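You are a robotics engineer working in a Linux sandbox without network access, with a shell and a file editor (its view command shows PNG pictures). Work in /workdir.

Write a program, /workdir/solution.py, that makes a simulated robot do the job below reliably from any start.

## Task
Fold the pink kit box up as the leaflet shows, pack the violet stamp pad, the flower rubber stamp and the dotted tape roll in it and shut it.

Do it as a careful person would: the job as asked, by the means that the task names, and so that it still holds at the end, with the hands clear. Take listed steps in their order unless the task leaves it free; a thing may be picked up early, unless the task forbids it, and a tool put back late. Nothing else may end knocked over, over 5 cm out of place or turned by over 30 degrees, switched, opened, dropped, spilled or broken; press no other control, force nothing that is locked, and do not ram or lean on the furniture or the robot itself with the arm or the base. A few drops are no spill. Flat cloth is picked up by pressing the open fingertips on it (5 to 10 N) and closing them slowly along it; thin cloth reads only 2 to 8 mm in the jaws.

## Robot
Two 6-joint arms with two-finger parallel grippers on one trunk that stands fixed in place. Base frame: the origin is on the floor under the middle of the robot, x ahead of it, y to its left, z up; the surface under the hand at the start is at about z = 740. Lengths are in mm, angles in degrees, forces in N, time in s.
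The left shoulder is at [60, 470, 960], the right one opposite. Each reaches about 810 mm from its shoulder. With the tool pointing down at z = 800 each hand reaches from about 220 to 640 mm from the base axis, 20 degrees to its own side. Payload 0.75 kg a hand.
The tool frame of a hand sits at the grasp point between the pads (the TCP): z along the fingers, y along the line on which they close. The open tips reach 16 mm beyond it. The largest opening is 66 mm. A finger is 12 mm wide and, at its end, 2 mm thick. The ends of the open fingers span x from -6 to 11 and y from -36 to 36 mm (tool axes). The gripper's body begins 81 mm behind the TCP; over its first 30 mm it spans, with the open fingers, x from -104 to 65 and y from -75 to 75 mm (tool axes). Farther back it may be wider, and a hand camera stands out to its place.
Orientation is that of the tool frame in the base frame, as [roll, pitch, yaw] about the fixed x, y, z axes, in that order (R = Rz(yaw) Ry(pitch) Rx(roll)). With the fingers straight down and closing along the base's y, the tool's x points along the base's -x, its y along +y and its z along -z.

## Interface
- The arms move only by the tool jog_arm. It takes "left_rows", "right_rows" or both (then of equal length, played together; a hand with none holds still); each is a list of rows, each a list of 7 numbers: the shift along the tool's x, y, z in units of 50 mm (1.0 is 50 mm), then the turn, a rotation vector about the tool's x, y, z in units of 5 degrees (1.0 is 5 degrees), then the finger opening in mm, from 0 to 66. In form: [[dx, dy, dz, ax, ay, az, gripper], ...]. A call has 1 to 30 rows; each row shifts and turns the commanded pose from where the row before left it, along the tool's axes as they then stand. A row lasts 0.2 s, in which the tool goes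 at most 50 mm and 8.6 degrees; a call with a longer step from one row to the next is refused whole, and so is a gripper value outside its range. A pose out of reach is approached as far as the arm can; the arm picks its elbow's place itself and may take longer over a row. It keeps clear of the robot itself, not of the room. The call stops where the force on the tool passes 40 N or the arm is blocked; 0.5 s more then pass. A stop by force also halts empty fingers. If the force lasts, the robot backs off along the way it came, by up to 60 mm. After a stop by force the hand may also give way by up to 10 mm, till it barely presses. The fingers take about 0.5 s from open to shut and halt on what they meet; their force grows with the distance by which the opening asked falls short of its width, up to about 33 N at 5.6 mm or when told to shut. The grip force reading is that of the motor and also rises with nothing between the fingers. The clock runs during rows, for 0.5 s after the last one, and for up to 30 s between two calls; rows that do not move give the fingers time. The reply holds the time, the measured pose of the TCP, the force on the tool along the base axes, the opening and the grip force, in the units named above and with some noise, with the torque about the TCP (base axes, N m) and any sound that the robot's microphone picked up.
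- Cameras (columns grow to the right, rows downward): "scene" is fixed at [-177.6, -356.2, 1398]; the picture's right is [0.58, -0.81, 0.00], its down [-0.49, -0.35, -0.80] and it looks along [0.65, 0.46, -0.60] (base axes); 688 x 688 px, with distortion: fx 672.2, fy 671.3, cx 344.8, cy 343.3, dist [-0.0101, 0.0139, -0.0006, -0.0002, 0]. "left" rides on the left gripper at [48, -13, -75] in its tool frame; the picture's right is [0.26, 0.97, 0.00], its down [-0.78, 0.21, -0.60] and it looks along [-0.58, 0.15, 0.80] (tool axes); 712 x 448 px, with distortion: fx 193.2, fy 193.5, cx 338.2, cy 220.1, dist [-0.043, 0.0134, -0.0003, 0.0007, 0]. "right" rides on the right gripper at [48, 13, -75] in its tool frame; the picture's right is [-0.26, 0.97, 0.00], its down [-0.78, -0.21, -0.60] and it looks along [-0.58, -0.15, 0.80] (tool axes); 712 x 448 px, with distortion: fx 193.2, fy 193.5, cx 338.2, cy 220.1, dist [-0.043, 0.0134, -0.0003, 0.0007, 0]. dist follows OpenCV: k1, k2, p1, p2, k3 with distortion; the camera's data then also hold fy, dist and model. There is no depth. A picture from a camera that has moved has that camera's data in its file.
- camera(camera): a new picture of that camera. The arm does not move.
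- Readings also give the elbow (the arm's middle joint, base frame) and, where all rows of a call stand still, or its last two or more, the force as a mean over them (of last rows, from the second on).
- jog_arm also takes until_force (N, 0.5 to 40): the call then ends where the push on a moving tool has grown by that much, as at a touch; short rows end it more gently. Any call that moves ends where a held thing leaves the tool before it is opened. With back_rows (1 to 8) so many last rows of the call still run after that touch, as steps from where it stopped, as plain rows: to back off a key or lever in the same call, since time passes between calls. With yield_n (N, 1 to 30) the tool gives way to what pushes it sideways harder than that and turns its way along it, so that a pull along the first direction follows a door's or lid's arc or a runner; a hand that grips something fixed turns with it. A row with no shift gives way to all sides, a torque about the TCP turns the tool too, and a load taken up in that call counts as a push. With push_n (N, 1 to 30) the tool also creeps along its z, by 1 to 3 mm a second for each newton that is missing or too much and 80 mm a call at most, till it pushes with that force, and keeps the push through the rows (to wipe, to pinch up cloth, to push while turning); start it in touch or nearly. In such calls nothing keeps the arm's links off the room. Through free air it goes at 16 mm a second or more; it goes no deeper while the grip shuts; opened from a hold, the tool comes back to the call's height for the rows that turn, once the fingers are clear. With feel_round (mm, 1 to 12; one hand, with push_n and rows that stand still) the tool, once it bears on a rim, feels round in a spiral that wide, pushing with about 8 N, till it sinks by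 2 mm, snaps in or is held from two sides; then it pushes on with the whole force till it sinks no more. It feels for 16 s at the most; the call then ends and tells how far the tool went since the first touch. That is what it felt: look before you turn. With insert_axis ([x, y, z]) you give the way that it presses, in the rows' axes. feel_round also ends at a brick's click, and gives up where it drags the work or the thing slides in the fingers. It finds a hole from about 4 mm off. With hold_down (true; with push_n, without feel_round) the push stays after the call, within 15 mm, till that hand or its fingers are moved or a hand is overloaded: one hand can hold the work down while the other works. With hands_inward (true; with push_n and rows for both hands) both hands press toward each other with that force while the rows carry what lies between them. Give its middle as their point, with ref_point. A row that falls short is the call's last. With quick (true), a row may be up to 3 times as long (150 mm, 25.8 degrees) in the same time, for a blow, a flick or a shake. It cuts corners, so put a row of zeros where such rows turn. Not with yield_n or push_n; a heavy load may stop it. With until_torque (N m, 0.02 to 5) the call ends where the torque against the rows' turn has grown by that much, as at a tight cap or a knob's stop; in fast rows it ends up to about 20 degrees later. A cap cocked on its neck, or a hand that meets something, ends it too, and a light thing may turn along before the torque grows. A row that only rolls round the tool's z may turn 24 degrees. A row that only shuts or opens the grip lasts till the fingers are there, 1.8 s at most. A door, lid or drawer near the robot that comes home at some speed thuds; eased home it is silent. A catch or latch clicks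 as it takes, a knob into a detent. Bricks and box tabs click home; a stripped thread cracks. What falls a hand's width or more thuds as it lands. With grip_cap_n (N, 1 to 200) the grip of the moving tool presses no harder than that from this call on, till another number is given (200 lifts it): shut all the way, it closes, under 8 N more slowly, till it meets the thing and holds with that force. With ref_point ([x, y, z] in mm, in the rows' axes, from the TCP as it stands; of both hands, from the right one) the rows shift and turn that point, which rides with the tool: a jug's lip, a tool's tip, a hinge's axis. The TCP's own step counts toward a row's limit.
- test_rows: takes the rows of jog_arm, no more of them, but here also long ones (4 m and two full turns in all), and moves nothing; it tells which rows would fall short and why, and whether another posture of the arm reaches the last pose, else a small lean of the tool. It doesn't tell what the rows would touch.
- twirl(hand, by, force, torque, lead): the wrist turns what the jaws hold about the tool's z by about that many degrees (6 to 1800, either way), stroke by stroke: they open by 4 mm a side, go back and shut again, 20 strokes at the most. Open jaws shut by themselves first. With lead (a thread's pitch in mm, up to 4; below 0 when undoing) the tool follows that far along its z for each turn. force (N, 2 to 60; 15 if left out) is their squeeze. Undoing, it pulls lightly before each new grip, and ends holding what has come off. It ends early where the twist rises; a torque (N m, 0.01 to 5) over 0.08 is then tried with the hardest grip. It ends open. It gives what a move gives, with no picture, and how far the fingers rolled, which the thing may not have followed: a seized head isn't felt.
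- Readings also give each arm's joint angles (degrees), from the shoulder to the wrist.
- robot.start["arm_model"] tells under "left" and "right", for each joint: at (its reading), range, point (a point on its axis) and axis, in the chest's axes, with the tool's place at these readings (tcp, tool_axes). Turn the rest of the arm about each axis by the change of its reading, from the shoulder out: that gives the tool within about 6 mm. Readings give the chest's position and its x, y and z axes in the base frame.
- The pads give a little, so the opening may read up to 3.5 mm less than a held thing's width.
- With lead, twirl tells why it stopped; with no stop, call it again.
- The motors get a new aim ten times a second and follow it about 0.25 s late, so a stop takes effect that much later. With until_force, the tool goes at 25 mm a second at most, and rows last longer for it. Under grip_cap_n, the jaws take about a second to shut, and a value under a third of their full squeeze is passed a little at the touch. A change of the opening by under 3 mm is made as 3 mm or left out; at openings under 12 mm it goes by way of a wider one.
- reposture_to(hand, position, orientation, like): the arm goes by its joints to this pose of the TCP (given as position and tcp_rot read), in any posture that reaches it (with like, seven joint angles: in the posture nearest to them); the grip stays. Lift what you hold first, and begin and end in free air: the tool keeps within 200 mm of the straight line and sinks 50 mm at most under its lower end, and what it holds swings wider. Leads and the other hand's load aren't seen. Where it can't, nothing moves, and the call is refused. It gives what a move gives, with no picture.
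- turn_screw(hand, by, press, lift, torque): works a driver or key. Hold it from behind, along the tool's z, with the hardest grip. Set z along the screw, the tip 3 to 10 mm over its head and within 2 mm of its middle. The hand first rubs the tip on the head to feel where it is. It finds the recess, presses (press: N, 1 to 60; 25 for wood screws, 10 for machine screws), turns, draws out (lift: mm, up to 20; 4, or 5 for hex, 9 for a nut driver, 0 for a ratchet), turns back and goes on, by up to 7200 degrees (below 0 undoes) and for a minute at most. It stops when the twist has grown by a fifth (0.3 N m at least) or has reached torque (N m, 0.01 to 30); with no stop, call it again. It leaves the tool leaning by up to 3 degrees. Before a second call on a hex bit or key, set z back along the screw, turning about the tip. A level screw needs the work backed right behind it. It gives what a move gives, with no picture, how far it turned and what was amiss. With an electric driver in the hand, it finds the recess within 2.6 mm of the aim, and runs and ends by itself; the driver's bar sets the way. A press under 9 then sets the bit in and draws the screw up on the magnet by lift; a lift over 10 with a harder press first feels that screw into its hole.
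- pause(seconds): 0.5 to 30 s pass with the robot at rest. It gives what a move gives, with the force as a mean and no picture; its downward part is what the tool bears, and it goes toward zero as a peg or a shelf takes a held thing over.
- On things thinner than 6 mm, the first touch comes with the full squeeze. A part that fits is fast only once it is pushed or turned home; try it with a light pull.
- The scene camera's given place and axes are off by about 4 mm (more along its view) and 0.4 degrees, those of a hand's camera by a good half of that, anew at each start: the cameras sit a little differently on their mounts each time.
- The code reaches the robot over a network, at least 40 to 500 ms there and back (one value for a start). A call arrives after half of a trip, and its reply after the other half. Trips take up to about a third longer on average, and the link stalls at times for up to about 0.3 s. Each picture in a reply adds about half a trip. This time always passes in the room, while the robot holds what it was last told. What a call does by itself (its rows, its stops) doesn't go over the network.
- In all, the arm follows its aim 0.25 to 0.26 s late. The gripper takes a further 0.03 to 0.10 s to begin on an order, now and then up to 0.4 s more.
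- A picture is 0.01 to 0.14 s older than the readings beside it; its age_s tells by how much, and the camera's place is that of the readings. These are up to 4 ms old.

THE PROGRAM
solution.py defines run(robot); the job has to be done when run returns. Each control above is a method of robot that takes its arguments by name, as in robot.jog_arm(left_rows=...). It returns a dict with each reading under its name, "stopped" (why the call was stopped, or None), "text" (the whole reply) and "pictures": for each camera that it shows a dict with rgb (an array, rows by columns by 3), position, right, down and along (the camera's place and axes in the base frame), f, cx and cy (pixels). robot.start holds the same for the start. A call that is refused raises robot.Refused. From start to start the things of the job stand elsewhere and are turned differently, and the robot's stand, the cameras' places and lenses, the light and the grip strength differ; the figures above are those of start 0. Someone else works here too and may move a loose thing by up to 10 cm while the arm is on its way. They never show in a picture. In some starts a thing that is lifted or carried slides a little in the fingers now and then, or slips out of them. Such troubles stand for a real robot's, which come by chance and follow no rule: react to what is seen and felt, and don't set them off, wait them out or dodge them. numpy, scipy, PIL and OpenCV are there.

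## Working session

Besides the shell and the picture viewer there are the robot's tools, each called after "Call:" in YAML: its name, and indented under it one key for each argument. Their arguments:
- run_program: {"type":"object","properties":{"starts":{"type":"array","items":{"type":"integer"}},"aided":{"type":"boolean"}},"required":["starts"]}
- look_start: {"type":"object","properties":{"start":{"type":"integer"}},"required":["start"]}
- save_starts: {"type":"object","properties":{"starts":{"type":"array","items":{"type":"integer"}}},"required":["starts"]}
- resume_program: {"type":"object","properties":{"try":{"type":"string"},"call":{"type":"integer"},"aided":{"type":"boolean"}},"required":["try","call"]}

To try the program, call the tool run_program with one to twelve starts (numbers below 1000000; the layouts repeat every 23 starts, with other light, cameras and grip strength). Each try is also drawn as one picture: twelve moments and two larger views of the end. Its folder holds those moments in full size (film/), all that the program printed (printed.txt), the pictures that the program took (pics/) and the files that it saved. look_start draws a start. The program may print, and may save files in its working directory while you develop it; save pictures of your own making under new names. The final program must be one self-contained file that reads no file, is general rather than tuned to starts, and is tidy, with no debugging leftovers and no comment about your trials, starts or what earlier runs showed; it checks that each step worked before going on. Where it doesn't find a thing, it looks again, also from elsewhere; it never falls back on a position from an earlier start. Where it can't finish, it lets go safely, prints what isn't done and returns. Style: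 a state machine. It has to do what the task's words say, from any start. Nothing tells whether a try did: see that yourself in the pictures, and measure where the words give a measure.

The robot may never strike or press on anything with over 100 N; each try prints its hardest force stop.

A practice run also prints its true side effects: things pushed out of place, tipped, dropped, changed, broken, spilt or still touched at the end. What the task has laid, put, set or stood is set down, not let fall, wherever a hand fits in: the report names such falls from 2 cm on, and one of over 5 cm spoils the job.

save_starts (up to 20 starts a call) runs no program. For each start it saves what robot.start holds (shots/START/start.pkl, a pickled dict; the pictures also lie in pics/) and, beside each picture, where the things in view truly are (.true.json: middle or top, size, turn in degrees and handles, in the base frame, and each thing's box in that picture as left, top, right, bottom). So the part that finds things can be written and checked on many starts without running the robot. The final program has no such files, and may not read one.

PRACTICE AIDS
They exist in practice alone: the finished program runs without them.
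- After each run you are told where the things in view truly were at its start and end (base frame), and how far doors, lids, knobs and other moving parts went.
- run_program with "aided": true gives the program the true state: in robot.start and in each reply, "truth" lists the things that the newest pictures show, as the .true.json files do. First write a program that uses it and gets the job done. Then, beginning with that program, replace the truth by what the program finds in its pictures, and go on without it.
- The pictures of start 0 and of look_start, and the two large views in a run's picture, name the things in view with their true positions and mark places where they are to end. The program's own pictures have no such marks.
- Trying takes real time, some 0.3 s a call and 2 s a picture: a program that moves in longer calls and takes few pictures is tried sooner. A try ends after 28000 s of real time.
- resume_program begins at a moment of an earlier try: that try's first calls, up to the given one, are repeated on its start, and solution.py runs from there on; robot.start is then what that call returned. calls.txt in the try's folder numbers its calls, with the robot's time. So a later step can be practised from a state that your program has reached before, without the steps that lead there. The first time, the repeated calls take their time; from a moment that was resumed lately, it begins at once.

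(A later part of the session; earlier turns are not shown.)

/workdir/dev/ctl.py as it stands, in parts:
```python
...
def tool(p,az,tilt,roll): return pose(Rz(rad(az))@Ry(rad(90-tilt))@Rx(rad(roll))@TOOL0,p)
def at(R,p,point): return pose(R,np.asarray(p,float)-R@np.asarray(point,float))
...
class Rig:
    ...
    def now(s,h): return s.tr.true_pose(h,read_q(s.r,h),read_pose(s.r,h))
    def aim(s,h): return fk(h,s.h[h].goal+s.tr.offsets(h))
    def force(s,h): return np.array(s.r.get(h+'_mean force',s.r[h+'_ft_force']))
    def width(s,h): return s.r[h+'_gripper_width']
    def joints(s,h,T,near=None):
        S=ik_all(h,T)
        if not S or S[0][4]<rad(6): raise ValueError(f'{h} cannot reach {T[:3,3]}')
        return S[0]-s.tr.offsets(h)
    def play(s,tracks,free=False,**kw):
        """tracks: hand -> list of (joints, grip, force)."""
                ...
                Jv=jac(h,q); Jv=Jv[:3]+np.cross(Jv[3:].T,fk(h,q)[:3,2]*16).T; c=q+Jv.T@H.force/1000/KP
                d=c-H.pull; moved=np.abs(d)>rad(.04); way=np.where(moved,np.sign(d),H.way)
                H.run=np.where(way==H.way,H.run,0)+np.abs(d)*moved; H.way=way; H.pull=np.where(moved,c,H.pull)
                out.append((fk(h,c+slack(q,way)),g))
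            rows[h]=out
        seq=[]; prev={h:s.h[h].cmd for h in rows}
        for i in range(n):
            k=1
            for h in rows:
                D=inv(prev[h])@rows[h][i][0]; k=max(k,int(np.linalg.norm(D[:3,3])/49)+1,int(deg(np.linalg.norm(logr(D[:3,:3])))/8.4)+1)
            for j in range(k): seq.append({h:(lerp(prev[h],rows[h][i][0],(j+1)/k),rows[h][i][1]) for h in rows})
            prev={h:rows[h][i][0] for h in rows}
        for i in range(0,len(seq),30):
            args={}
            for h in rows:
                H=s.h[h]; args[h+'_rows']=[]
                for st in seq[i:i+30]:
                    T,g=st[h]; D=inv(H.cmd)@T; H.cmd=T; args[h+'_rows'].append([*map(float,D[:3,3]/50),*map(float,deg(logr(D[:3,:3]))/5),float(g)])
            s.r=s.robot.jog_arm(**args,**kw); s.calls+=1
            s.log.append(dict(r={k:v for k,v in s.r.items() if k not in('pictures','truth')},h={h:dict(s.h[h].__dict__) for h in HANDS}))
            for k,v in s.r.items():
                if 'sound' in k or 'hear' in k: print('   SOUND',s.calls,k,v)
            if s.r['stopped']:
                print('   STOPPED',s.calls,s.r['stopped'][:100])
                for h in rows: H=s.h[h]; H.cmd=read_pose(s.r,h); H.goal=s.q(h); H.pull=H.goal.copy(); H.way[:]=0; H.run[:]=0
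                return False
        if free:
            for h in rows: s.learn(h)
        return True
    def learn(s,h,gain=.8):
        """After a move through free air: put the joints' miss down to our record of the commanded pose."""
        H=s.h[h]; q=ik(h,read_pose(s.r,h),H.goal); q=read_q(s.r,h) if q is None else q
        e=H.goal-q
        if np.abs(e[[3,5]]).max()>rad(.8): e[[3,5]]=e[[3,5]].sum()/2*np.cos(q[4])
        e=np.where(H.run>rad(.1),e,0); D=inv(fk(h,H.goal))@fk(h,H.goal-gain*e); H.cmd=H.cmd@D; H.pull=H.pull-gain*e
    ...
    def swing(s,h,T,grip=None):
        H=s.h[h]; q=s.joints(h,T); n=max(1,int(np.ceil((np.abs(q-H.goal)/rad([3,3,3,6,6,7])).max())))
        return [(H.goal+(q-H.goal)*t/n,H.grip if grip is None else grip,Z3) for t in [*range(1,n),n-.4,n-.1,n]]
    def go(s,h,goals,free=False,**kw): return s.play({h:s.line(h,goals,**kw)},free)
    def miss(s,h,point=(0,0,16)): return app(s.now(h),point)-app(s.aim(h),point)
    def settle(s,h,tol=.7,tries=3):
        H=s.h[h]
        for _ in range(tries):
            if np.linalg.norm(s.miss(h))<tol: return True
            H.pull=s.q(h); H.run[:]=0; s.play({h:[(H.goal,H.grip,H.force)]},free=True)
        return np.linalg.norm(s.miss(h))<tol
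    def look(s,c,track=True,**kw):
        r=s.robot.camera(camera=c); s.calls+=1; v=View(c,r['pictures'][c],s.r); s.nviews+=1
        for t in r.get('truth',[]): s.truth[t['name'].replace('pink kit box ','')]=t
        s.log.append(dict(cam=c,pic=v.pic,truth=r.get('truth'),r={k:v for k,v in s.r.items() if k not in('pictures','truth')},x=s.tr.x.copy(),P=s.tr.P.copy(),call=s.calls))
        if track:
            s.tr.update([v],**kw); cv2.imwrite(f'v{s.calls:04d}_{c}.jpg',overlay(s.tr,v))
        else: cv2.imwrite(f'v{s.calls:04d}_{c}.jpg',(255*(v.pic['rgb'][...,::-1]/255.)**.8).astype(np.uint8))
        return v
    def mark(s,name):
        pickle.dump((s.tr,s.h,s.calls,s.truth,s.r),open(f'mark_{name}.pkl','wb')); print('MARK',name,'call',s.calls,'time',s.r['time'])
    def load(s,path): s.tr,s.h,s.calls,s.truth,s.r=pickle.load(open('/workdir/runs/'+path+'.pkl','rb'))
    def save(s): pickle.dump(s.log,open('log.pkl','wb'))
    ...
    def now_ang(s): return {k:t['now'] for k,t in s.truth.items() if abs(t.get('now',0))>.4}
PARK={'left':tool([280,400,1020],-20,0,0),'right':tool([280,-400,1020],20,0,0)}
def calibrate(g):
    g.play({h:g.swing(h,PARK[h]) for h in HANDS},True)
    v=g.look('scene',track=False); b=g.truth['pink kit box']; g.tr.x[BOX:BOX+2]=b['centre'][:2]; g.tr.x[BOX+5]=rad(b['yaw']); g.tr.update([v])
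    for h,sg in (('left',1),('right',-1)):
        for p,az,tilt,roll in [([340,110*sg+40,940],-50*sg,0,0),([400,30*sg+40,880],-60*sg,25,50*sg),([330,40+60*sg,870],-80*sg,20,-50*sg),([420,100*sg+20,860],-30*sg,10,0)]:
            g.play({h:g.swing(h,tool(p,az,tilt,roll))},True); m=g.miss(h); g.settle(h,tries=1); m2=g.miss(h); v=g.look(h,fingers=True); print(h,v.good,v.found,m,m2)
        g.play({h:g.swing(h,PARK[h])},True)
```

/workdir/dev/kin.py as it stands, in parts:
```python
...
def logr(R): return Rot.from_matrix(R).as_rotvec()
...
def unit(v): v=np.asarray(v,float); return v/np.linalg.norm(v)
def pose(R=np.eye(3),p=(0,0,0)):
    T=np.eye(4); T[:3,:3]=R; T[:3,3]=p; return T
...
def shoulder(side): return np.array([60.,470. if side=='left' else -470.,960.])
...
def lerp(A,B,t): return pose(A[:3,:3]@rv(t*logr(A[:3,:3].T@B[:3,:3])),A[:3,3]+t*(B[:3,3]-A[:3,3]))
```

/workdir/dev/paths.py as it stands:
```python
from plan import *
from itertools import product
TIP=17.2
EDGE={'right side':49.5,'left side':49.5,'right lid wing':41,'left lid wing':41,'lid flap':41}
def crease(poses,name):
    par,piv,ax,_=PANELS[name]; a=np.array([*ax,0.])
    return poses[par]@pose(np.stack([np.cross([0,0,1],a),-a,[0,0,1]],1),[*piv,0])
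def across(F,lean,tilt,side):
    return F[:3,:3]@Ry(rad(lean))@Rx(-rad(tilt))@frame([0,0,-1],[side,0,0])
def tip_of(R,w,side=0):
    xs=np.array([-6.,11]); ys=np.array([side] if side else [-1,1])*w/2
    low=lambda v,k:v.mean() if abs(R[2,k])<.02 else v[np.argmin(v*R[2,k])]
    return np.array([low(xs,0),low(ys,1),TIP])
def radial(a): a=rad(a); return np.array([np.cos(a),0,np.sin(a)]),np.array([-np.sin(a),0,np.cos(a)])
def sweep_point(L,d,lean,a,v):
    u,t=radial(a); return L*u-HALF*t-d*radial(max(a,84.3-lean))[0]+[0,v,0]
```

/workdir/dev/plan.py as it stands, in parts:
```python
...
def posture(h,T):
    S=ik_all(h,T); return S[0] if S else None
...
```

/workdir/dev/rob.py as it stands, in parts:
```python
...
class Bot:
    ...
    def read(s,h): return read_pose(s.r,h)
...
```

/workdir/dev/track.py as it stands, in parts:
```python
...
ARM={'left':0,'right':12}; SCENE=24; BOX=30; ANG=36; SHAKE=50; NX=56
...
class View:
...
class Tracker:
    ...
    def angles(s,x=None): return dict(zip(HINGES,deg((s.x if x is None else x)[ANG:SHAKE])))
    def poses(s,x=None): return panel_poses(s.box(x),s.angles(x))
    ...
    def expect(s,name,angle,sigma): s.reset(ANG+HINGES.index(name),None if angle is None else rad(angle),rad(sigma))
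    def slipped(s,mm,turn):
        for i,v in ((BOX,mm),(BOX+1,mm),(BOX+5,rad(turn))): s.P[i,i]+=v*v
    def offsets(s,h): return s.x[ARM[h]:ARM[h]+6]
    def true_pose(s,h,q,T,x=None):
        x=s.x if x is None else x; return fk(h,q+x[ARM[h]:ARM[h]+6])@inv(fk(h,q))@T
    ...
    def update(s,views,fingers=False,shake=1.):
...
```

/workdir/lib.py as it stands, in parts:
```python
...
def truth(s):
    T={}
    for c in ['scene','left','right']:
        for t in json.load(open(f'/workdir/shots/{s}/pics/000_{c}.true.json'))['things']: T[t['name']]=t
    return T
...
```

```bash
cd /workdir; cp dev/act.py tmp/act_old.py; cat > dev/act.py <<'E'
from paths import *
DOWN=np.array([0,0,-1.]); TABLE=740.
def up(T,d): return pose(p=[0,0,d])@T
def show(g,tag,*more,cam='scene'):
    g.look(cam,track=False); b=g.truth['pink kit box']
    print(tag,*more,{''.join(w[0] for w in k.split()):round(v) for k,v in g.now_ang().items()},[int(c) for c in b['centre']],b['yaw'],b['tilt'] or '')
def travel(g,h,T,grip=None,z=850):
    A=g.aim(h); high=lambda P:up(P,max(0,z-P[2,3]))
    if A[2,3]<z-1: g.go(h,high(A),step=25)
    g.play({h:g.swing(h,high(T),grip)},True); g.go(h,T,True,step=25)
def park(g,h):
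    A=g.aim(h)
    if A[2,3]<849: g.go(h,up(A,850-A[2,3]),step=25)
    g.play({h:g.swing(h,PARK[h])},True)
def wait(g,t): g.r=g.robot.pause(seconds=t); g.calls+=1
def track(g,h,pts,grip=None,**kw):
    return g.play({h:[(g.joints(h,T),g.h[h].grip if grip is None else grip,f) for T,f in pts]},**kw)
def touch(g,h,R,p,tip,force=0):
    """Comes down on p until the tip stalls, and presses; returns how much higher than p it stands."""
    p=np.array(p,float); g.go(h,at(R,p+[0,0,3],tip),step=6); z=app(g.now(h),tip)[2]
    for d in np.arange(1,-10,-2.):
        g.go(h,at(R,p+[0,0,d],tip)); z0,z=z,app(g.now(h),tip)[2]
        if z0-z<.7 and z-(p[2]+d)>1.2: break
    g.go(h,up(at(R,p,tip),z-p[2]),force=DOWN*force)
    return z-p[2]
def hold(g,h,panel,x,y,az,tilt,roll=0,force=28,grip=12):
    p=app(g.tr.poses()[panel],[x,y,HALF]); R=tool(p,az,tilt,0)[:3,:3]@Rz(rad(roll)); tip=tip_of(R,grip)
    travel(g,h,at(R,p+[0,0,12],tip),grip); e=touch(g,h,R,p,tip,force); print('  hold',h,'dz',round(e,1),g.force(h))
def unhold(g,h,rise=20):
    T=g.aim(h); g.go(h,T); g.go(h,up(T,rise),step=8)
def drag(g,h,goal,spot=(0,0),force=8,tilt=20):
    B=g.B(); p=app(B,[*spot,HALF]); D=goal@inv(B); turn=deg(np.arctan2(D[1,0],D[0,0])); mid=(p+app(D,p))/2-shoulder(h)
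    R=tool(p,deg(np.arctan2(mid[1],mid[0]))-turn/2,tilt,0)[:3,:3]; tip=tip_of(R,66)
    travel(g,h,at(R,p+[0,0,12],tip),66); e=touch(g,h,R,p,tip,force); A=g.aim(h); way=unit(app(D,p)-p)
    g.go(h,D@A,force=DOWN*force+way*force*.35,step=8,turn=2); print('  drag dz',round(e,1),g.miss(h)); unhold(g,h)
def pry(g,h,name,L,inset,v,tilts,side,top=45,press=24,cap=9):
    w=L+inset+5; level=deg(2*HALF/w); F=crease(g.tr.poses(),name); R=across(F,level,tilts[0],side); tip=tip_of(R,w,-side)
    travel(g,h,at(R,app(F,[-inset,v,15]),tip),w); g.tr.slipped(1.5,.5); g.look(h)
    F=crease(g.tr.poses(),name); R=across(F,level,tilts[0],side); g.go(h,at(R,app(F,[-inset,v,8]),tip),True); g.settle(h,tries=2)
    p=app(F,[-inset,v,HALF]); e=touch(g,h,R,p,tip,press); p[2]+=e; print('  dz',round(e,1),app(inv(F)@g.now(h),tip),app(inv(F)@g.now(h),tip_of(R,w,side)))
    def step(lean):
        a=rad(max(-lean,0)); span=inset*np.cos(a)+np.sqrt(L*L-(inset*np.sin(a))**2)
        R=across(F,lean,tilts[0]+(tilts[1]-tilts[0])*max(-lean,0)/top,side); return at(R,p,tip_of(R,span,-side)),DOWN*press
    track(g,h,[step(level)]*5+[step(l) for l in np.arange(level,-2,-.6)],L-8,grip_cap_n=cap); print('  grip',g.width(h),g.r[h+'_gripper_force'])
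    for seg in np.array_split(np.linspace(-3,-top,18),2):
        track(g,h,[step(l) for l in seg]); show(g,f'  lean {seg[-1]:.0f}',g.width(h),g.r[h+'_gripper_force'],g.miss(h,tip))
    wait(g,10); track(g,h,[step(l) for l in np.linspace(-top,-top/3,8)],L+inset+5,grip_cap_n=200); unhold(g,h); show(g,'  set')
def sweep(g,h,name,v,lean,tilt,side,top,a0,need=4,push=5,dwell=30):
    L=EDGE[name]; F=crease(g.tr.poses(),name); R=across(F,lean,tilt,side); tip=tip_of(R,66,side)
    travel(g,h,at(R,app(F,[L+6,v,30]),tip),66); g.tr.slipped(1.5,.5); g.tr.expect(name,a0,6); g.look(h); F=crease(g.tr.poses(),name); a0=g.tr.angles()[name]
    d=min(L*np.sin(rad(a0))-3,11); P=lambda a,out=0:at(R,app(F,sweep_point(L,d,lean,a,v)+[out,0,0]),tip); print('  seen',round(a0,1))
    g.go(h,[up(P(a0,6),15),P(a0,5)],True,step=8); pts=[(P(a0,2),Z3),(P(a0),Z3)]
    for a in [*np.arange(a0+3,top-2,4.),top]:
        u,t=radial(a); pts.append((P(a),F[:3,:3]@(t*need*min((a-a0+10)/35,1)-u*push*np.clip((75-a)/30,0,1))))
    track(g,h,pts[:12]); show(g,'  mid',g.miss(h,tip)); track(g,h,pts[12:]); wait(g,dwell); show(g,'  top',g.miss(h,tip))
    rest=.75*(top-27); track(g,h,[(P(a),Z3) for a in np.arange(top-5,rest-22,-8.)]); g.go(h,up(g.aim(h),60),step=20); g.tr.expect(name,rest,6); show(g,'  set')
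def ear(g,h,name,az,tilt,top=155,dwell=30):
    F=crease(g.tr.poses(),name); R=tool(Z3,az,tilt,0)[:3,:3]; v=np.sign(F[2,1])*125
    def P(a,off=7):
        u,t=radial(a); return at(R,app(F,40*u-off*t+[0,v,0]),[2.5,0,TIP])
    travel(g,h,up(P(0,22),25),0); g.tr.slipped(1.5,.5); g.look(h); F=crease(g.tr.poses(),name); g.go(h,P(0,22),True)
    pts=[(P(a),F[:3,:3]@radial(a)[1]*1.4*min(a/30,1)) for a in [*np.arange(0,top-2,7.),top]]
    track(g,h,pts); wait(g,dwell); show(g,'  top',g.miss(h),cam=h)
    track(g,h,[(P(a),Z3) for a in np.arange(top-5,70,-10.)]); g.go(h,up(g.aim(h),40),step=20); g.tr.expect(name,92,8); show(g,'  set')
E
python3 - <<'E'
import re
s=open('/workdir/dev/ctl.py').read()
s=s.replace("""        if free:
            for h in rows: s.learn(h)""","""        for h in rows:
            if np.linalg.norm(s.miss(h))>35: raise ValueError(f'{h} lost {s.miss(h)} {s.r["text"][:200]}')
            if free: s.learn(h)""")
open('/workdir/dev/ctl.py','w').write(s)
E
cat > solution.py <<'E'
import sys; sys.path.insert(0,'/workdir/dev')
from act import *
def run(robot):
    g=Rig(robot)
    try: work(g)
    finally: g.save()
def work(g):
    calibrate(g)
    for yaw,y in ((15,20),(0,-22)):
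        goal=pose(Rz(rad(yaw)),[388,y,741.4]); drag(g,'left',goal); park(g,'left'); show(g,'dragged')
        g.tr.x[BOX:BOX+2]=goal[:2,3]; g.tr.x[BOX+5]=rad(g.truth['pink kit box']['yaw']); g.tr.slipped(8,3); g.look('scene'); print(g.tr.x[BOX:BOX+3],deg(g.tr.x[BOX+5]))
    g.mark('placed')
    pry(g,'right','left side',49.5,10,50,(0,10),1); pry(g,'right','right side',49.5,10,-50,(-30,-3),-1); park(g,'right'); g.mark('pried')
E
```

```text
(no output)
```

Call:
run_program:
  starts: [4]
  aided: true

```text
start 4: the program ran to its end; ended at 206 s after 102 calls; force stops 0; side effects: none; picture: runs/022_start4/film.png
truly, at the start (base frame, mm): pink kit box middle [392.0, 9.0, 741.0], turned -3.0 degrees; violet stamp pad middle [444.0, -259.0, 748.0], turned 48.0 degrees; pink kit box inside top [392.0, 10.0, 743.0], turned -3.0 degrees; flower rubber stamp middle [455.0, -347.0, 749.0], turned 93.0 degrees; dotted tape roll middle [534.0, -282.0, 749.0], turned 161.0 degrees; pink kit box inner wall middle [385.0, -143.0, 741.0], turned to -0.0 degrees (shut 90.0, open 0.0); pink kit box left side middle [276.0, 14.0, 741.0], turned to 0.0 degrees (shut 90.0, open 0.0); pink kit box back wall middle [396.0, 105.0, 741.0], turned to -0.0 degrees (shut 90.0, open 0.0); pink kit box wall top middle [387.0, -115.0, 741.0], turned to -0.0 degrees (shut 90.0, open 0.0); pink kit box left back ear middle [280.0, 109.0, 741.0], turned to 0.0 degrees (shut 90.0, open 0.0); pink kit box front wall middle [388.0, -87.0, 741.0], turned to -0.0 degrees (shut 90.0, open 0.0); pink kit box left front ear middle [272.0, -84.0, 741.0], turned to -0.0 degrees (shut 90.0, open 0.0); pink kit box right side middle [508.0, 4.0, 741.0], turned to 0.0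 degrees (shut 90.0, open 0.0); pink kit box right back ear middle [512.0, 99.0, 741.0], turned to 0.0 degrees (shut 90.0, open 0.0); pink kit box lid middle [400.0, 196.0, 741.0], turned to -0.0 degrees (shut 90.0, open 0.0); pink kit box left lid wing middle [295.0, 203.0, 741.0], turned to 0.0 degrees (shut 90.0, open 0.0)
truly, at the end (base frame, mm): pink kit box middle [389.0, -10.0, 742.0], turned -2.0 degrees; violet stamp pad middle [444.0, -259.0, 748.0], turned 48.0 degrees; pink kit box inside top [389.0, -8.0, 743.0], turned -2.0 degrees; flower rubber stamp middle [455.0, -347.0, 749.0], turned 93.0 degrees; dotted tape roll middle [534.0, -282.0, 749.0], turned 161.0 degrees; red swatch pad middle [295.0, 530.0, 752.0], turned -90.0 degrees; spine bar middle [351.0, 530.0, 751.0], turned -90.0 degrees; purple swatch pad middle [419.0, 530.0, 752.0], turned -90.0 degrees; slatted paper rest middle [410.0, 530.0, 744.0], turned -90.0 degrees; pink kit box lid flap middle [400.0, 264.0, 742.0], turned to 0.0 degrees (shut 90.0, open 0.0); pink kit box left lid wing middle [291.0, 184.0, 742.0], turned to 0.0 degrees (shut 90.0, open 0.0); orange swatch pad middle [497.0, 530.0, 752.0], turned -90.0 degrees; pink kit box inner wall middle [384.0, -161.0, 742.0], turned to 0.0 degrees (shut 90.0, open 0.0); pink kit box lid middle [397.0, 177.0, 741.0], turned to -0.0 degrees (shut 90.0, open 0.0); pink kit box left front ear middle [273.0, -103.0, 754.0], turned to 0.0 degrees (shut 90.0, open 0.0); pink kit box wall top middle [385.0, -134.0, 742.0], turned to 0.0 degrees (shut 90.0, open 0.0)
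truly, parts that move: pink kit box inner wall turns from 90 (shut) to 0 (open) degrees: -0 at the start, -0 to -0 on the way, 0 at the end; pink kit box left side turns from 90 (shut) to 0 (open) degrees: 0 at the start, 0 to 56.7 on the way, 30.5 at the end; pink kit box back wall turns from 90 (shut) to 0 (open) degrees: -0 at the start, -0 to -0 on the way, 0 at the end; pink kit box wall top turns from 90 (shut) to 0 (open) degrees: -0 at the start, -0 to -0 on the way, 0 at the end; pink kit box left back ear turns from 90 (shut) to 0 (open) degrees: 0 at the start, 0 to 0 on the way, 0 at the end; pink kit box front wall turns from 90 (shut) to 0 (open) degrees: -0 at the start, -0 to 0.1 on the way, 0.1 at the end; pink kit box left front ear turns from 90 (shut) to 0 (open) degrees: -0 at the start, -0 to -0 on the way, 0 at the end; pink kit box right side turns from 90 (shut) to 0 (open) degrees: 0 at the start, 0 to 4 on the way, 0.1 at the end
left 278 282 [-3.  -2.1  1.1] [-1.9 -2.1  0.1]
left 162 183 [-0.9 -1.  -1.3] [ 0.3  0.5 -0.6]
left 244 253 [-1.   0.5  0.2] [ 1.4 -0.5  1.4]
left 164 167 [-0.8 -1.4 -0.3] [1.9 0.1 2.4]
right 264 264 [ 2.4  2.6 -3.6] [ 0.2  0.1 -1.2]
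right 175 199 [-2.1 -0.6 -1.2] [-0.4  0.  -0.4]
right 249 252 [ 0.6 -0.8  0.4] [0.7 0.2 0.4]
right 138 139 [-1.1  1.1  0.4] [-0.5  0.2 -1.5]
  drag dz -0.4 [ 0.4 -0.1 -0.3]
dragged {} [384, 27, 742] -1.0 
[386.6  22.1 740.9] -1.5786392135009308
  drag dz -0.4 [ 0.1 -1.2 -0.6]
dragged {} [387, -10, 742] -1.0 
[389.  -14.5 740.9] -1.0496246516003853
MARK placed call 57 time 107.7
  dz -0.4 [-10.5  49.1   0.8] [53.9 48.9 -2. ]
  grip 59.7 7.3
  lean -23 57.4 6.9 [-0.3 -7.6 -0.9] {'ls': 32} [386, -10, 741] -1.0 
  lean -45 52.8 7.5 [-0.6 -7.2 -1.5] {'ls': 57} [388, -10, 741] -2.0 
  set {'ls': 31} [391, -8, 742] -2.0 
  dz -2.3 [ -8.8 -48.8  -2.1] [ 55.7 -49.2  -4.7]
  grip 57.4 6.5
  lean -23 40.3 0.0 [-7.  -1.6 -2.5] {'ls': 30} [389, -10, 742] -2.0 
  lean -45 38.4 0.1 [-4.3 -1.4 -3.3] {'ls': 30} [390, -10, 742] -2.0 
  set {'ls': 30} [389, -10, 742] -2.0 
MARK pried call 102 time 205.5
```

```bash
cd /workdir; ls runs/022_start4/*.jpg | tr '\n' ' '; cat > tmp/t.py <<'E'
import sys; sys.path.insert(0,'/workdir/dev')
from act import *
L=pickle.load(open('runs/022_start4/log.pkl','rb'))
for e in L:
    if e.get('cam') in HANDS:
        out=[]
        for infl in (0,1):
            tr=Tracker(); tr.x=e['x'].copy(); tr.P=e['P'].copy(); h=e['cam']; k=ARM[h]
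            if infl: tr.P[range(k,k+6),range(k,k+6)]+=rad(.5)**2
            v=View(h,e['pic'],e['r']); tr.update([v],fingers=True); T=inv(tr.box())@tr.true_pose(h,v.q,v.T); out.append(T)
            print(e['call'],h,v.good,v.found,deg(tr.offsets(h)).round(2).tolist(),tr.x[k+6:k+9],end=' | ')
        print(app(out[1],[0,0,17])-app(out[0],[0,0,17]),deg(logr(out[1][:3,:3]@out[0][:3,:3].T)))
E
python3 tmp/t.py
```

```text
runs/022_start4/v0002_scene.jpg runs/022_start4/v0005_left.jpg runs/022_start4/v0008_left.jpg runs/022_start4/v0011_left.jpg runs/022_start4/v0014_left.jpg runs/022_start4/v0018_right.jpg runs/022_start4/v0021_right.jpg runs/022_start4/v0024_right.jpg runs/022_start4/v0027_right.jpg runs/022_start4/v0041_scene.jpg runs/022_start4/v0042_scene.jpg runs/022_start4/v0056_scene.jpg runs/022_start4/v0057_scene.jpg runs/022_start4/v0060_right.jpg runs/022_start4/v0071_scene.jpg runs/022_start4/v0073_scene.jpg runs/022_start4/v0078_scene.jpg runs/022_start4/v0082_right.jpg runs/022_start4/v0093_scene.jpg runs/022_start4/v0095_scene.jpg runs/022_start4/v0100_scene.jpg 5 left 278 282 [-0.3, -0.6, 0.59, 1.26, -2.03, -2.32] [ 4.9  0.5 -4.4] | 5 left 278 282 [-0.3, -0.63, 0.64, 1.26, -2.05, -2.32] [ 4.9  0.5 -4.4] | [-0.  0. -0.] [-0. -0. -0.]
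8 left 162 183 [-0.05, -0.82, 1.03, 1.08, -2.18, -1.84] [ 5.   0.7 -4.5] | 8 left 162 183 [-0.22, -0.73, 0.8, 1.26, -1.91, -2.15] [ 4.9  0.5 -4.5] | [-0.3  0.5 -0.1] [0.  0.1 0. ]
11 left 244 253 [-0.02, -0.66, 0.75, 1.08, -2.08, -1.85] [ 5.   0.7 -4.6] | 11 left 244 253 [-0.02, -0.76, 1.0, 1.19, -2.29, -1.98] [ 5.   0.6 -4.6] | [ 0.  -0.  -0.1] [-0.1 -0.  -0. ]
14 left 164 167 [-0.04, -0.42, 0.41, 1.11, -1.97, -1.92] [ 5.1  0.7 -4.6] | 14 left 165 168 [-0.12, -0.6, 0.75, 1.14, -2.09, -1.85] [ 5.1  0.7 -4.6] | [ 0.4  0.3 -0.2] [-0.   0.1  0.1]
18 right 264 264 [0.79, 0.55, -0.42, -3.66, 0.47, 1.44] [-2.  -1.8 -0.3] | 18 right 264 264 [0.8, 0.56, -0.44, -3.66, 0.48, 1.44] [-2.  -1.8 -0.3] | [-0.  0.  0.] [-0. -0. -0.]
21 right 175 199 [0.7, 0.63, -0.53, -3.68, 0.6, 1.37] [-2.  -1.9 -0.5] | 21 right 174 199 [0.72, 0.52, -0.44, -3.73, 0.71, 1.39] [-2.  -1.8 -0.5] | [-0.2 -0.7  0.2] [-0.1  0.   0.1]
24 right 249 252 [0.64, 0.48, -0.21, -3.67, 0.42, 1.37] [-1.9 -2.  -0.6] | 24 right 249 252 [0.62, 0.53, -0.38, -3.69, 0.52, 1.38] [-1.9 -2.  -0.6] | [ 0.2 -0.2  0.2] [ 0. -0. -0.]
27 right 138 139 [0.73, 0.45, -0.22, -3.71, 0.44, 1.58] [-1.9 -2.  -0.6] | 27 right 138 139 [0.63, 0.55, -0.32, -3.66, 0.3, 1.47] [-1.9 -2.  -0.6] | [ 0.4  0.3 -0. ] [ 0.1 -0.1 -0.1]
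60 right 199 221 [0.76, 0.51, -0.3, -3.77, 0.47, 1.65] [-1.9 -2.  -0.7] | 60 right 199 221 [0.67, 0.45, -0.13, -3.92, 0.52, 1.7] [-1.9 -2.  -0.6] | [-0.   0.  -0.3] [-0.2 -0.  -0. ]
82 right 134 162 [0.74, 0.47, -0.37, -3.68, 0.67, 1.6] [-1.9 -1.9 -0.6] | 82 right 135 162 [0.96, 0.38, -0.38, -3.71, 0.89, 1.43] [-1.9 -2.  -0.6] | [-0.6 -0.8  1.2] [-0.  0. -0.]
```

```bash
cd /workdir; python3 - <<'E'
s=open('dev/act.py').read()
s=s.replace("R=across(F,level,tilts[0],side); tip=tip_of(R,w,-side)\n","R=across(F,level,tilts[0],side)\n    x=tip_of(across(F,0,sum(tilts),side),0)[0]; tip=np.array([x,-side*w/2,TIP])\n")
s=s.replace("at(R,p,tip_of(R,span,-side)),DOWN*press","at(R,p,[x,-side*span/2,TIP]),DOWN*press")
s=s.replace("app(inv(F)@g.now(h),tip_of(R,w,side)))","app(inv(F)@g.now(h),tip*[1,-1,1]))")
s=s.replace("""    track(g,h,[step(level)]*5+[step(l) for l in np.arange(level,-2,-.6)],L-8,grip_cap_n=cap); print('  grip',g.width(h),g.r[h+'_gripper_force'])
""","""    for ls in ([level]*6,np.arange(level,0,-.6),[-1,-2],[-3,-4],[-6,-8]):
        track(g,h,[step(l) for l in ls],L-8,grip_cap_n=cap); w=g.width(h); show(g,f'  lean {ls[-1]:.0f}',w,g.r[h+'_gripper_force'],app(inv(F)@g.now(h),[[x,-side*w/2,TIP],[x,side*w/2,TIP]]).ravel(),cam=h)
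    return
""")
open('dev/act.py','w').write(s)
s=open('dev/ctl.py').read()
s=s.replace("""        if track:
""","""        if track:
            if c in ARM: s.tr.moved(c,v.q)
""")
open('dev/ctl.py','w').write(s)
s=open('dev/track.py').read()
s=s.replace("""    def offsets(""","""    def moved(s,h,q):
        \"\"\"The joints' errors depend a little on the posture.\"\"\"
        seen=s.__dict__.setdefault('seen',{}); i=np.arange(6)+ARM[h]
        s.P[i,i]+=rad(.25)**2*min(np.abs(q-seen.get(h,q+1)).max()/.5,1); seen[h]=q
    def offsets(""")
open('dev/track.py','w').write(s)
E
sed -i 's/^TIP=17.2/TIP=16.9/' dev/paths.py
cat > solution.py <<'E'
import sys; sys.path.insert(0,'/workdir/dev')
from act import *
def run(robot):
    g=Rig(robot)
    try: work(g)
    finally: g.save()
def work(g):
    g.load('022_start4/mark_placed')
    pry(g,'right','right side',49.5,10,-50,(-30,-3),-1)
E
```

```text
(no output)
```

Call:
resume_program:
  try: "022_start4"
  call: 57
  aided: true

```text
start 4: the program ran to its end; ended at 137 s after 22 calls; force stops 0; side effects: kit box is still touched; kit box right side is still touched; picture: runs/023_start4/film.png
truly, at the start (base frame, mm): pink kit box middle [392.0, 9.0, 741.0], turned -3.0 degrees; violet stamp pad middle [444.0, -259.0, 748.0], turned 48.0 degrees; pink kit box inside top [392.0, 10.0, 743.0], turned -3.0 degrees; flower rubber stamp middle [455.0, -347.0, 749.0], turned 93.0 degrees; dotted tape roll middle [534.0, -282.0, 749.0], turned 161.0 degrees; pink kit box inner wall middle [385.0, -143.0, 741.0], turned to -0.0 degrees (shut 90.0, open 0.0); pink kit box left side middle [276.0, 14.0, 741.0], turned to 0.0 degrees (shut 90.0, open 0.0); pink kit box back wall middle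 [396.0, 105.0, 741.0], turned to -0.0 degrees (shut 90.0, open 0.0); pink kit box wall top middle [387.0, -115.0, 741.0], turned to -0.0 degrees (shut 90.0, open 0.0); pink kit box left back ear middle [280.0, 109.0, 741.0], turned to 0.0 degrees (shut 90.0, open 0.0); pink kit box front wall middle [388.0, -87.0, 741.0], turned to -0.0 degrees (shut 90.0, open 0.0); pink kit box left front ear middle [272.0, -84.0, 741.0], turned to -0.0 degrees (shut 90.0, open 0.0); pink kit box right side middle [508.0, 4.0, 741.0], turned to 0.0 degrees (shut 90.0, open 0.0); pink kit box right back ear middle [512.0, 99.0, 741.0], turned to 0.0 degrees (shut 90.0, open 0.0); pink kit box lid middle [400.0, 196.0, 741.0], turned to -0.0 degrees (shut 90.0, open 0.0); pink kit box left lid wing middle [295.0, 203.0, 741.0], turned to 0.0 degrees (shut 90.0, open 0.0)
truly, at the end (base frame, mm): pink kit box middle [386.0, -10.0, 741.0], turned -1.0 degrees; violet stamp pad middle [444.0, -259.0, 748.0], turned 48.0 degrees; pink kit box inside top [386.0, -9.0, 743.0], turned -1.0 degrees; flower rubber stamp middle [455.0, -347.0, 749.0], turned 93.0 degrees; dotted tape roll middle [534.0, -282.0, 749.0], turned 161.0 degrees; pink kit box right side middle [502.0, -13.0, 747.0], turned to 12.3 degrees (shut 90.0, open 0.0); pink kit box right front ear middle [500.0, -110.0, 747.0], turned to 0.0 degrees (shut 90.0, open 0.0); pink kit box front wall middle [384.0, -107.0, 742.0], turned to 0.0 degrees (shut 90.0, open 0.0); pink kit box wall top middle [384.0, -135.0, 742.0], turned to 0.0 degrees (shut 90.0, open 0.0); pink kit box right back ear middle [504.0, 83.0, 747.0], turned to 0.0 degrees (shut 90.0, open 0.0); pink kit box inner wall middle [383.0, -162.0, 742.0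], turned to -0.0 degrees (shut 90.0, open 0.0); pink kit box back wall middle [388.0, 86.0, 742.0], turned to 0.0 degrees (shut 90.0, open 0.0); pink kit box left side middle [270.0, -8.0, 742.0], turned to 0.0 degrees (shut 90.0, open 0.0); pink kit box left front ear middle [268.0, -105.0, 742.0], turned to 0.0 degrees (shut 90.0, open 0.0); pink kit box right lid wing middle [496.0, 177.0, 742.0], turned to 0.0 degrees (shut 90.0, open 0.0); leaflet middle [722.0, 23.0, 873.0], turned -83.0 degrees
truly, parts that move: pink kit box inner wall turns from 90 (shut) to 0 (open) degrees: -0 at the start, -0 to -0 on the way, -0 at the end; pink kit box left side turns from 90 (shut) to 0 (open) degrees: 0 at the start, 0 to 0 on the way, 0 at the end; pink kit box back wall turns from 90 (shut) to 0 (open) degrees: -0 at the start, -0 to -0 on the way, 0 at the end; pink kit box wall top turns from 90 (shut) to 0 (open) degrees: -0 at the start, -0 to -0 on the way, 0 at the end; pink kit box left back ear turns from 90 (shut) to 0 (open) degrees: 0 at the start, 0 to 0 on the way, 0 at the end; pink kit box front wall turns from 90 (shut) to 0 (open) degrees: -0 at the start, -0 to -0 on the way, 0 at the end; pink kit box left front ear turns from 90 (shut) to 0 (open) degrees: -0 at the start, -0 to -0 on the way, 0 at the end; pink kit box right side turns from 90 (shut) to 0 (open) degrees: 0 at the start, 0 to 12.3 on the way, 12.3 at the end
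  dz -1.5 [ -8.1 -49.2  -1. ] [ 56.4 -49.6  -3.5]
  lean 2 58.1 6.9 [ -9.1 -50.2  -0.9  48.9 -50.7  -2.9] {} [387, -10, 742] -1.0 
  lean 0 58.1 6.4 [ -9.1 -50.2  -0.8  49.  -50.7  -0.7] {'rs': 3} [387, -10, 741] -1.0 
  lean -2 57.8 7.2 [ -8.9 -50.5  -0.6  48.8 -51.1   1.5] {'rs': 5} [387, -10, 742] -1.0 
  lean -4 57.8 6.7 [ -9.9 -51.3  -0.6  47.8 -52.    3.4] {'rs': 8} [386, -10, 742] -1.0 
  lean -8 57.4 6.8 [ -9.6 -51.3  -0.3  47.3 -52.    7.3] {'rs': 12} [386, -10, 741] -1.0
```

```bash
cd /workdir; python3 - <<'E'
s=open('dev/act.py').read()
a=s.index("    for ls in ([level]*6"); b=s.index("    for seg in np.array_split(np.linspace(-3")
s=s[:a]+"""    track(g,h,[step(level)]*8,L-8,grip_cap_n=cap); print('  grip',g.width(h),g.r[h+'_gripper_force'])
"""+s[b:]
s=s.replace("""    for seg in np.array_split(np.linspace(-3,-top,18),2):
        track(g,h,[step(l) for l in seg]); show(g,f'  lean {seg[-1]:.0f}',g.width(h),g.r[h+'_gripper_force'],g.miss(h,tip))
""","""    track(g,h,[step(l) for l in [1.5,0,*np.linspace(-2,-top,19)]]); show(g,'  top',g.width(h),g.r[h+'_gripper_force'],g.miss(h,tip))
""")
a=s.index("def drag("); b=s.index("def pry(")
s=s[:a]+'''def natural(h,p):
    d=p-shoulder(h); return tool(p,deg(np.arctan2(d[1],d[0])),np.clip((np.hypot(d[0],d[1])-480)/5.5,8,42),0)[:3,:3]
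def drag(g,goal,spots=((0,150),(0,-150)),force=8):
    B=g.B(); spots=dict(zip(HANDS,sorted(([*s,HALF] for s in spots),key=lambda s:-app(B,s)[1]))); tip=np.array([11,0,TIP]); dz={}
    for h,s in spots.items():
        p=app(B,s); R=natural(h,p); travel(g,h,at(R,p+[0,0,12],tip),8); dz[h]=touch(g,h,R,p,tip,force)
    n=int(max(np.linalg.norm(app(goal,s)-app(B,s)) for s in spots.values())/8)+2; tracks={}
    for h,s in spots.items():
        P=np.array([app(lerp(B,goal,t),s) for t in np.linspace(0,1,n+1)])+[0,0,dz[h]]
        tracks[h]=[(g.joints(h,at(natural(h,p),p,tip)),8,force*(DOWN+.35*unit(p-o))) for o,p in zip(P,P[1:])]
    g.play(tracks); print('  drag',dz,[g.miss(h) for h in HANDS])
    for h in HANDS: unhold(g,h)
    g.tr.x[BOX:BOX+2]=goal[:2,3]; g.tr.x[BOX+5]=np.arctan2(goal[1,0],goal[0,0]); g.tr.slipped(6,2)
'''+s[b:]
s=s.replace("return z-p[2]\ndef hold","return round(float(z-p[2]),2)\ndef hold")
open('dev/act.py','w').write(s)
E
cat > solution.py <<'E'
import sys; sys.path.insert(0,'/workdir/dev')
from act import *
def run(robot):
    g=Rig(robot)
    try: work(g)
    finally: g.save()
def work(g):
    g.load('022_start4/mark_placed')
    for yaw,y in ((15,30),(0,-25)):
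        drag(g,pose(Rz(rad(yaw)),[388,y,741.4])); park(g,'left'); park(g,'right'); show(g,'dragged'); g.look('scene'); print(g.tr.x[BOX:BOX+3],deg(g.tr.x[BOX+5]))
    pry(g,'right','left side',49.5,10,50,(0,10),1); a=g.truth['left side']['now']; pry(g,'right','right side',49.5,10,-50,(-30,-3),-1); park(g,'right'); g.mark('pried')
    g.tr.expect('right side',28,6); g.tr.expect('left side',28,6); g.look('scene'); print(g.tr.angles()['left side'],g.tr.angles()['right side'])
    hold(g,'left','base',0,50,-120,10); sweep(g,'right','right side',-45,5,-30,1,133,28); park(g,'right'); unhold(g,'left'); g.mark('far')
    hold(g,'left','base',0,50,-90,30); sweep(g,'right','left side',45,10,0,1,133,28); g.mark('near')
E
```

```text
(no output)
```

Call:
resume_program:
  try: "022_start4"
  call: 57
  aided: true

```text
start 4: the program ran to its end; ended at 425 s after 134 calls; force stops 1, the hardest at 40 N; side effects: kit box is still touched; picture: runs/024_start4/film.png
truly, at the start (base frame, mm): pink kit box middle [392.0, 9.0, 741.0], turned -3.0 degrees; violet stamp pad middle [444.0, -259.0, 748.0], turned 48.0 degrees; pink kit box inside top [392.0, 10.0, 743.0], turned -3.0 degrees; flower rubber stamp middle [455.0, -347.0, 749.0], turned 93.0 degrees; dotted tape roll middle [534.0, -282.0, 749.0], turned 161.0 degrees; pink kit box inner wall middle [385.0, -143.0, 741.0], turned to -0.0 degrees (shut 90.0, open 0.0); pink kit box left side middle [276.0, 14.0, 741.0], turned to 0.0 degrees (shut 90.0, open 0.0); pink kit box back wall middle [396.0, 105.0, 741.0], turned to -0.0 degrees (shut 90.0, open 0.0); pink kit box wall top middle [387.0, -115.0, 741.0], turned to -0.0 degrees (shut 90.0, open 0.0); pink kit box left back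 ear middle [280.0, 109.0, 741.0], turned to 0.0 degrees (shut 90.0, open 0.0); pink kit box front wall middle [388.0, -87.0, 741.0], turned to -0.0 degrees (shut 90.0, open 0.0); pink kit box left front ear middle [272.0, -84.0, 741.0], turned to -0.0 degrees (shut 90.0, open 0.0); pink kit box right side middle [508.0, 4.0, 741.0], turned to 0.0 degrees (shut 90.0, open 0.0); pink kit box right back ear middle [512.0, 99.0, 741.0], turned to 0.0 degrees (shut 90.0, open 0.0); pink kit box lid middle [400.0, 196.0, 741.0], turned to -0.0 degrees (shut 90.0, open 0.0); pink kit box left lid wing middle [295.0, 203.0, 741.0], turned to 0.0 degrees (shut 90.0, open 0.0)
truly, at the end (base frame, mm): pink kit box middle [395.0, -14.0, 741.0], turned 3.0 degrees; violet stamp pad middle [444.0, -259.0, 748.0], turned 48.0 degrees; pink kit box inside top [395.0, -12.0, 743.0], turned 3.0 degrees; flower rubber stamp middle [455.0, -347.0, 749.0], turned 93.0 degrees; dotted tape roll middle [534.0, -282.0, 749.0], turned 161.0 degrees; pink kit box back wall middle [390.0, 82.0, 741.0], turned to 0.0 degrees (shut 90.0, open 0.0); pink kit box left side middle [300.0, -19.0, 766.0], turned to 80.8 degrees (shut 90.0, open 0.0); pink kit box left back ear middle [294.0, 76.0, 766.0], turned to -1.1 degrees (shut 90.0, open 0.0); pink kit box left front ear middle [305.0, -117.0, 766.0], turned to -1.1 degrees (shut 90.0, open 0.0); pink kit box right side middle [511.0, -8.0, 742.0], turned to 0.1 degrees (shut 90.0, open 0.0); pink kit box right back ear middle [506.0, 88.0, 742.0], turned to 1.1 degrees (shut 90.0, open 0.0); pink kit box front wall middle [400.0, -110.0, 742.0], turned to 0.0 degrees (shut 90.0, open 0.0); pink kit box lid middle [385.0, 173.0, 741.0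], turned to -0.0 degrees (shut 90.0, open 0.0); pink kit box wall top middle [402.0, -138.0, 742.0], turned to -0.0 degrees (shut 90.0, open 0.0); pink kit box left lid wing middle [279.0, 170.0, 742.0], turned to 0.1 degrees (shut 90.0, open 0.0); pink kit box inner wall middle [404.0, -165.0, 742.0], turned to -0.0 degrees (shut 90.0, open 0.0)
truly, parts that move: pink kit box inner wall turns from 90 (shut) to 0 (open) degrees: -0 at the start, -0 to 0.1 on the way, -0 at the end; pink kit box left side turns from 90 (shut) to 0 (open) degrees: 0 at the start, 0 to 135.9 on the way, 80.8 at the end; pink kit box back wall turns from 90 (shut) to 0 (open) degrees: -0 at the start, -0 to 0.1 on the way, 0 at the end; pink kit box wall top turns from 90 (shut) to 0 (open) degrees: -0 at the start, -0.1 to -0 on the way, -0 at the end; pink kit box left back ear turns from 90 (shut) to 0 (open) degrees: 0 at the start, -2.9 to 0.1 on the way, -1.1 at the end; pink kit box front wall turns from 90 (shut) to 0 (open) degrees: -0 at the start, -0.1 to 0.4 on the way, 0 at the end; pink kit box left front ear turns from 90 (shut) to 0 (open) degrees: -0 at the start, -2.9 to -0 on the way, -1.1 at the end; pink kit box right side turns from 90 (shut) to 0 (open) degrees: 0 at the start, 0 to 0.1 on the way, 0.1 at the end
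  drag {'left': -0.29, 'right': -1.32} [array([-1.2,  1.1, -0.5]), array([-0.6, -0.9, -0.7])]
dragged {} [390, 31, 742] 12.0 
[392.5  26.6 740.9] 11.570915976932211
  drag {'left': -0.02, 'right': -1.35} [array([ 0.2,  0.1, -0.5]), array([-1.3, -1.5, -0.5])]
dragged {} [393, -13, 742] 3.0 
[394.9 -18.2 740.9] 3.2917714161317266
  dz -0.0 [-9.5 49.6  1.2] [55.  49.9 -1.4]
  grip 58.1 7.4
  top 49.8 7.1 [-3.  -0.4 -2.9] {'ls': 52} [394, -13, 742] 4.0 
   STOPPED 124 stopped in row 2 (right hand): the force on the tool passed its limit at 40 N (the readings are from
  set {'ls': 27, 'rbe': 1} [398, -13, 742] 3.0 
  dz -1.9 [-10.6 -49.   -1.3] [ 53.8 -49.   -4.3]
  grip 59.3 7.2
  top 40.3 0.0 [-5.6 -1.9 -3. ] {'ls': 27, 'rbe': 1} [397, -14, 741] 3.0 
  set {'ls': 27, 'rbe': 1} [395, -15, 742] 3.0 
MARK pried call 150 time 286.3
27.669118889620005 1.1488345851819863
  hold left dz 2.6 [ 7.4 -9.5 26.2]
  seen 29.2
  mid [-11.8   9.5  -1.9] {'ls': 27, 'rbe': 1} [395, -15, 741] 3.0 
  top [-11.5   4.1  -1.5] {'ls': 27, 'rbe': 1} [395, -14, 741] 3.0 
  set {'ls': 27, 'rbe': 1} [395, -14, 741] 3.0 
MARK far call 171 time 360.7
  hold left dz -0.5 [ 5.4 -3.  32.5]
  seen 28.1
  mid [2.5 1.5 0.8] {'ls': 72, 'rbe': 1} [395, -14, 741] 3.0 
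  top [ 2.   2.  -1.1] {'lbe': -3, 'ls': 136, 'rbe': 1, 'lfe': -3} [395, -14, 741] 3.0 
  set {'lbe': -1, 'ls': 81, 'rbe': 1, 'lfe': -1} [395, -14, 741] 3.0 
MARK near call 191 time 424.3
```

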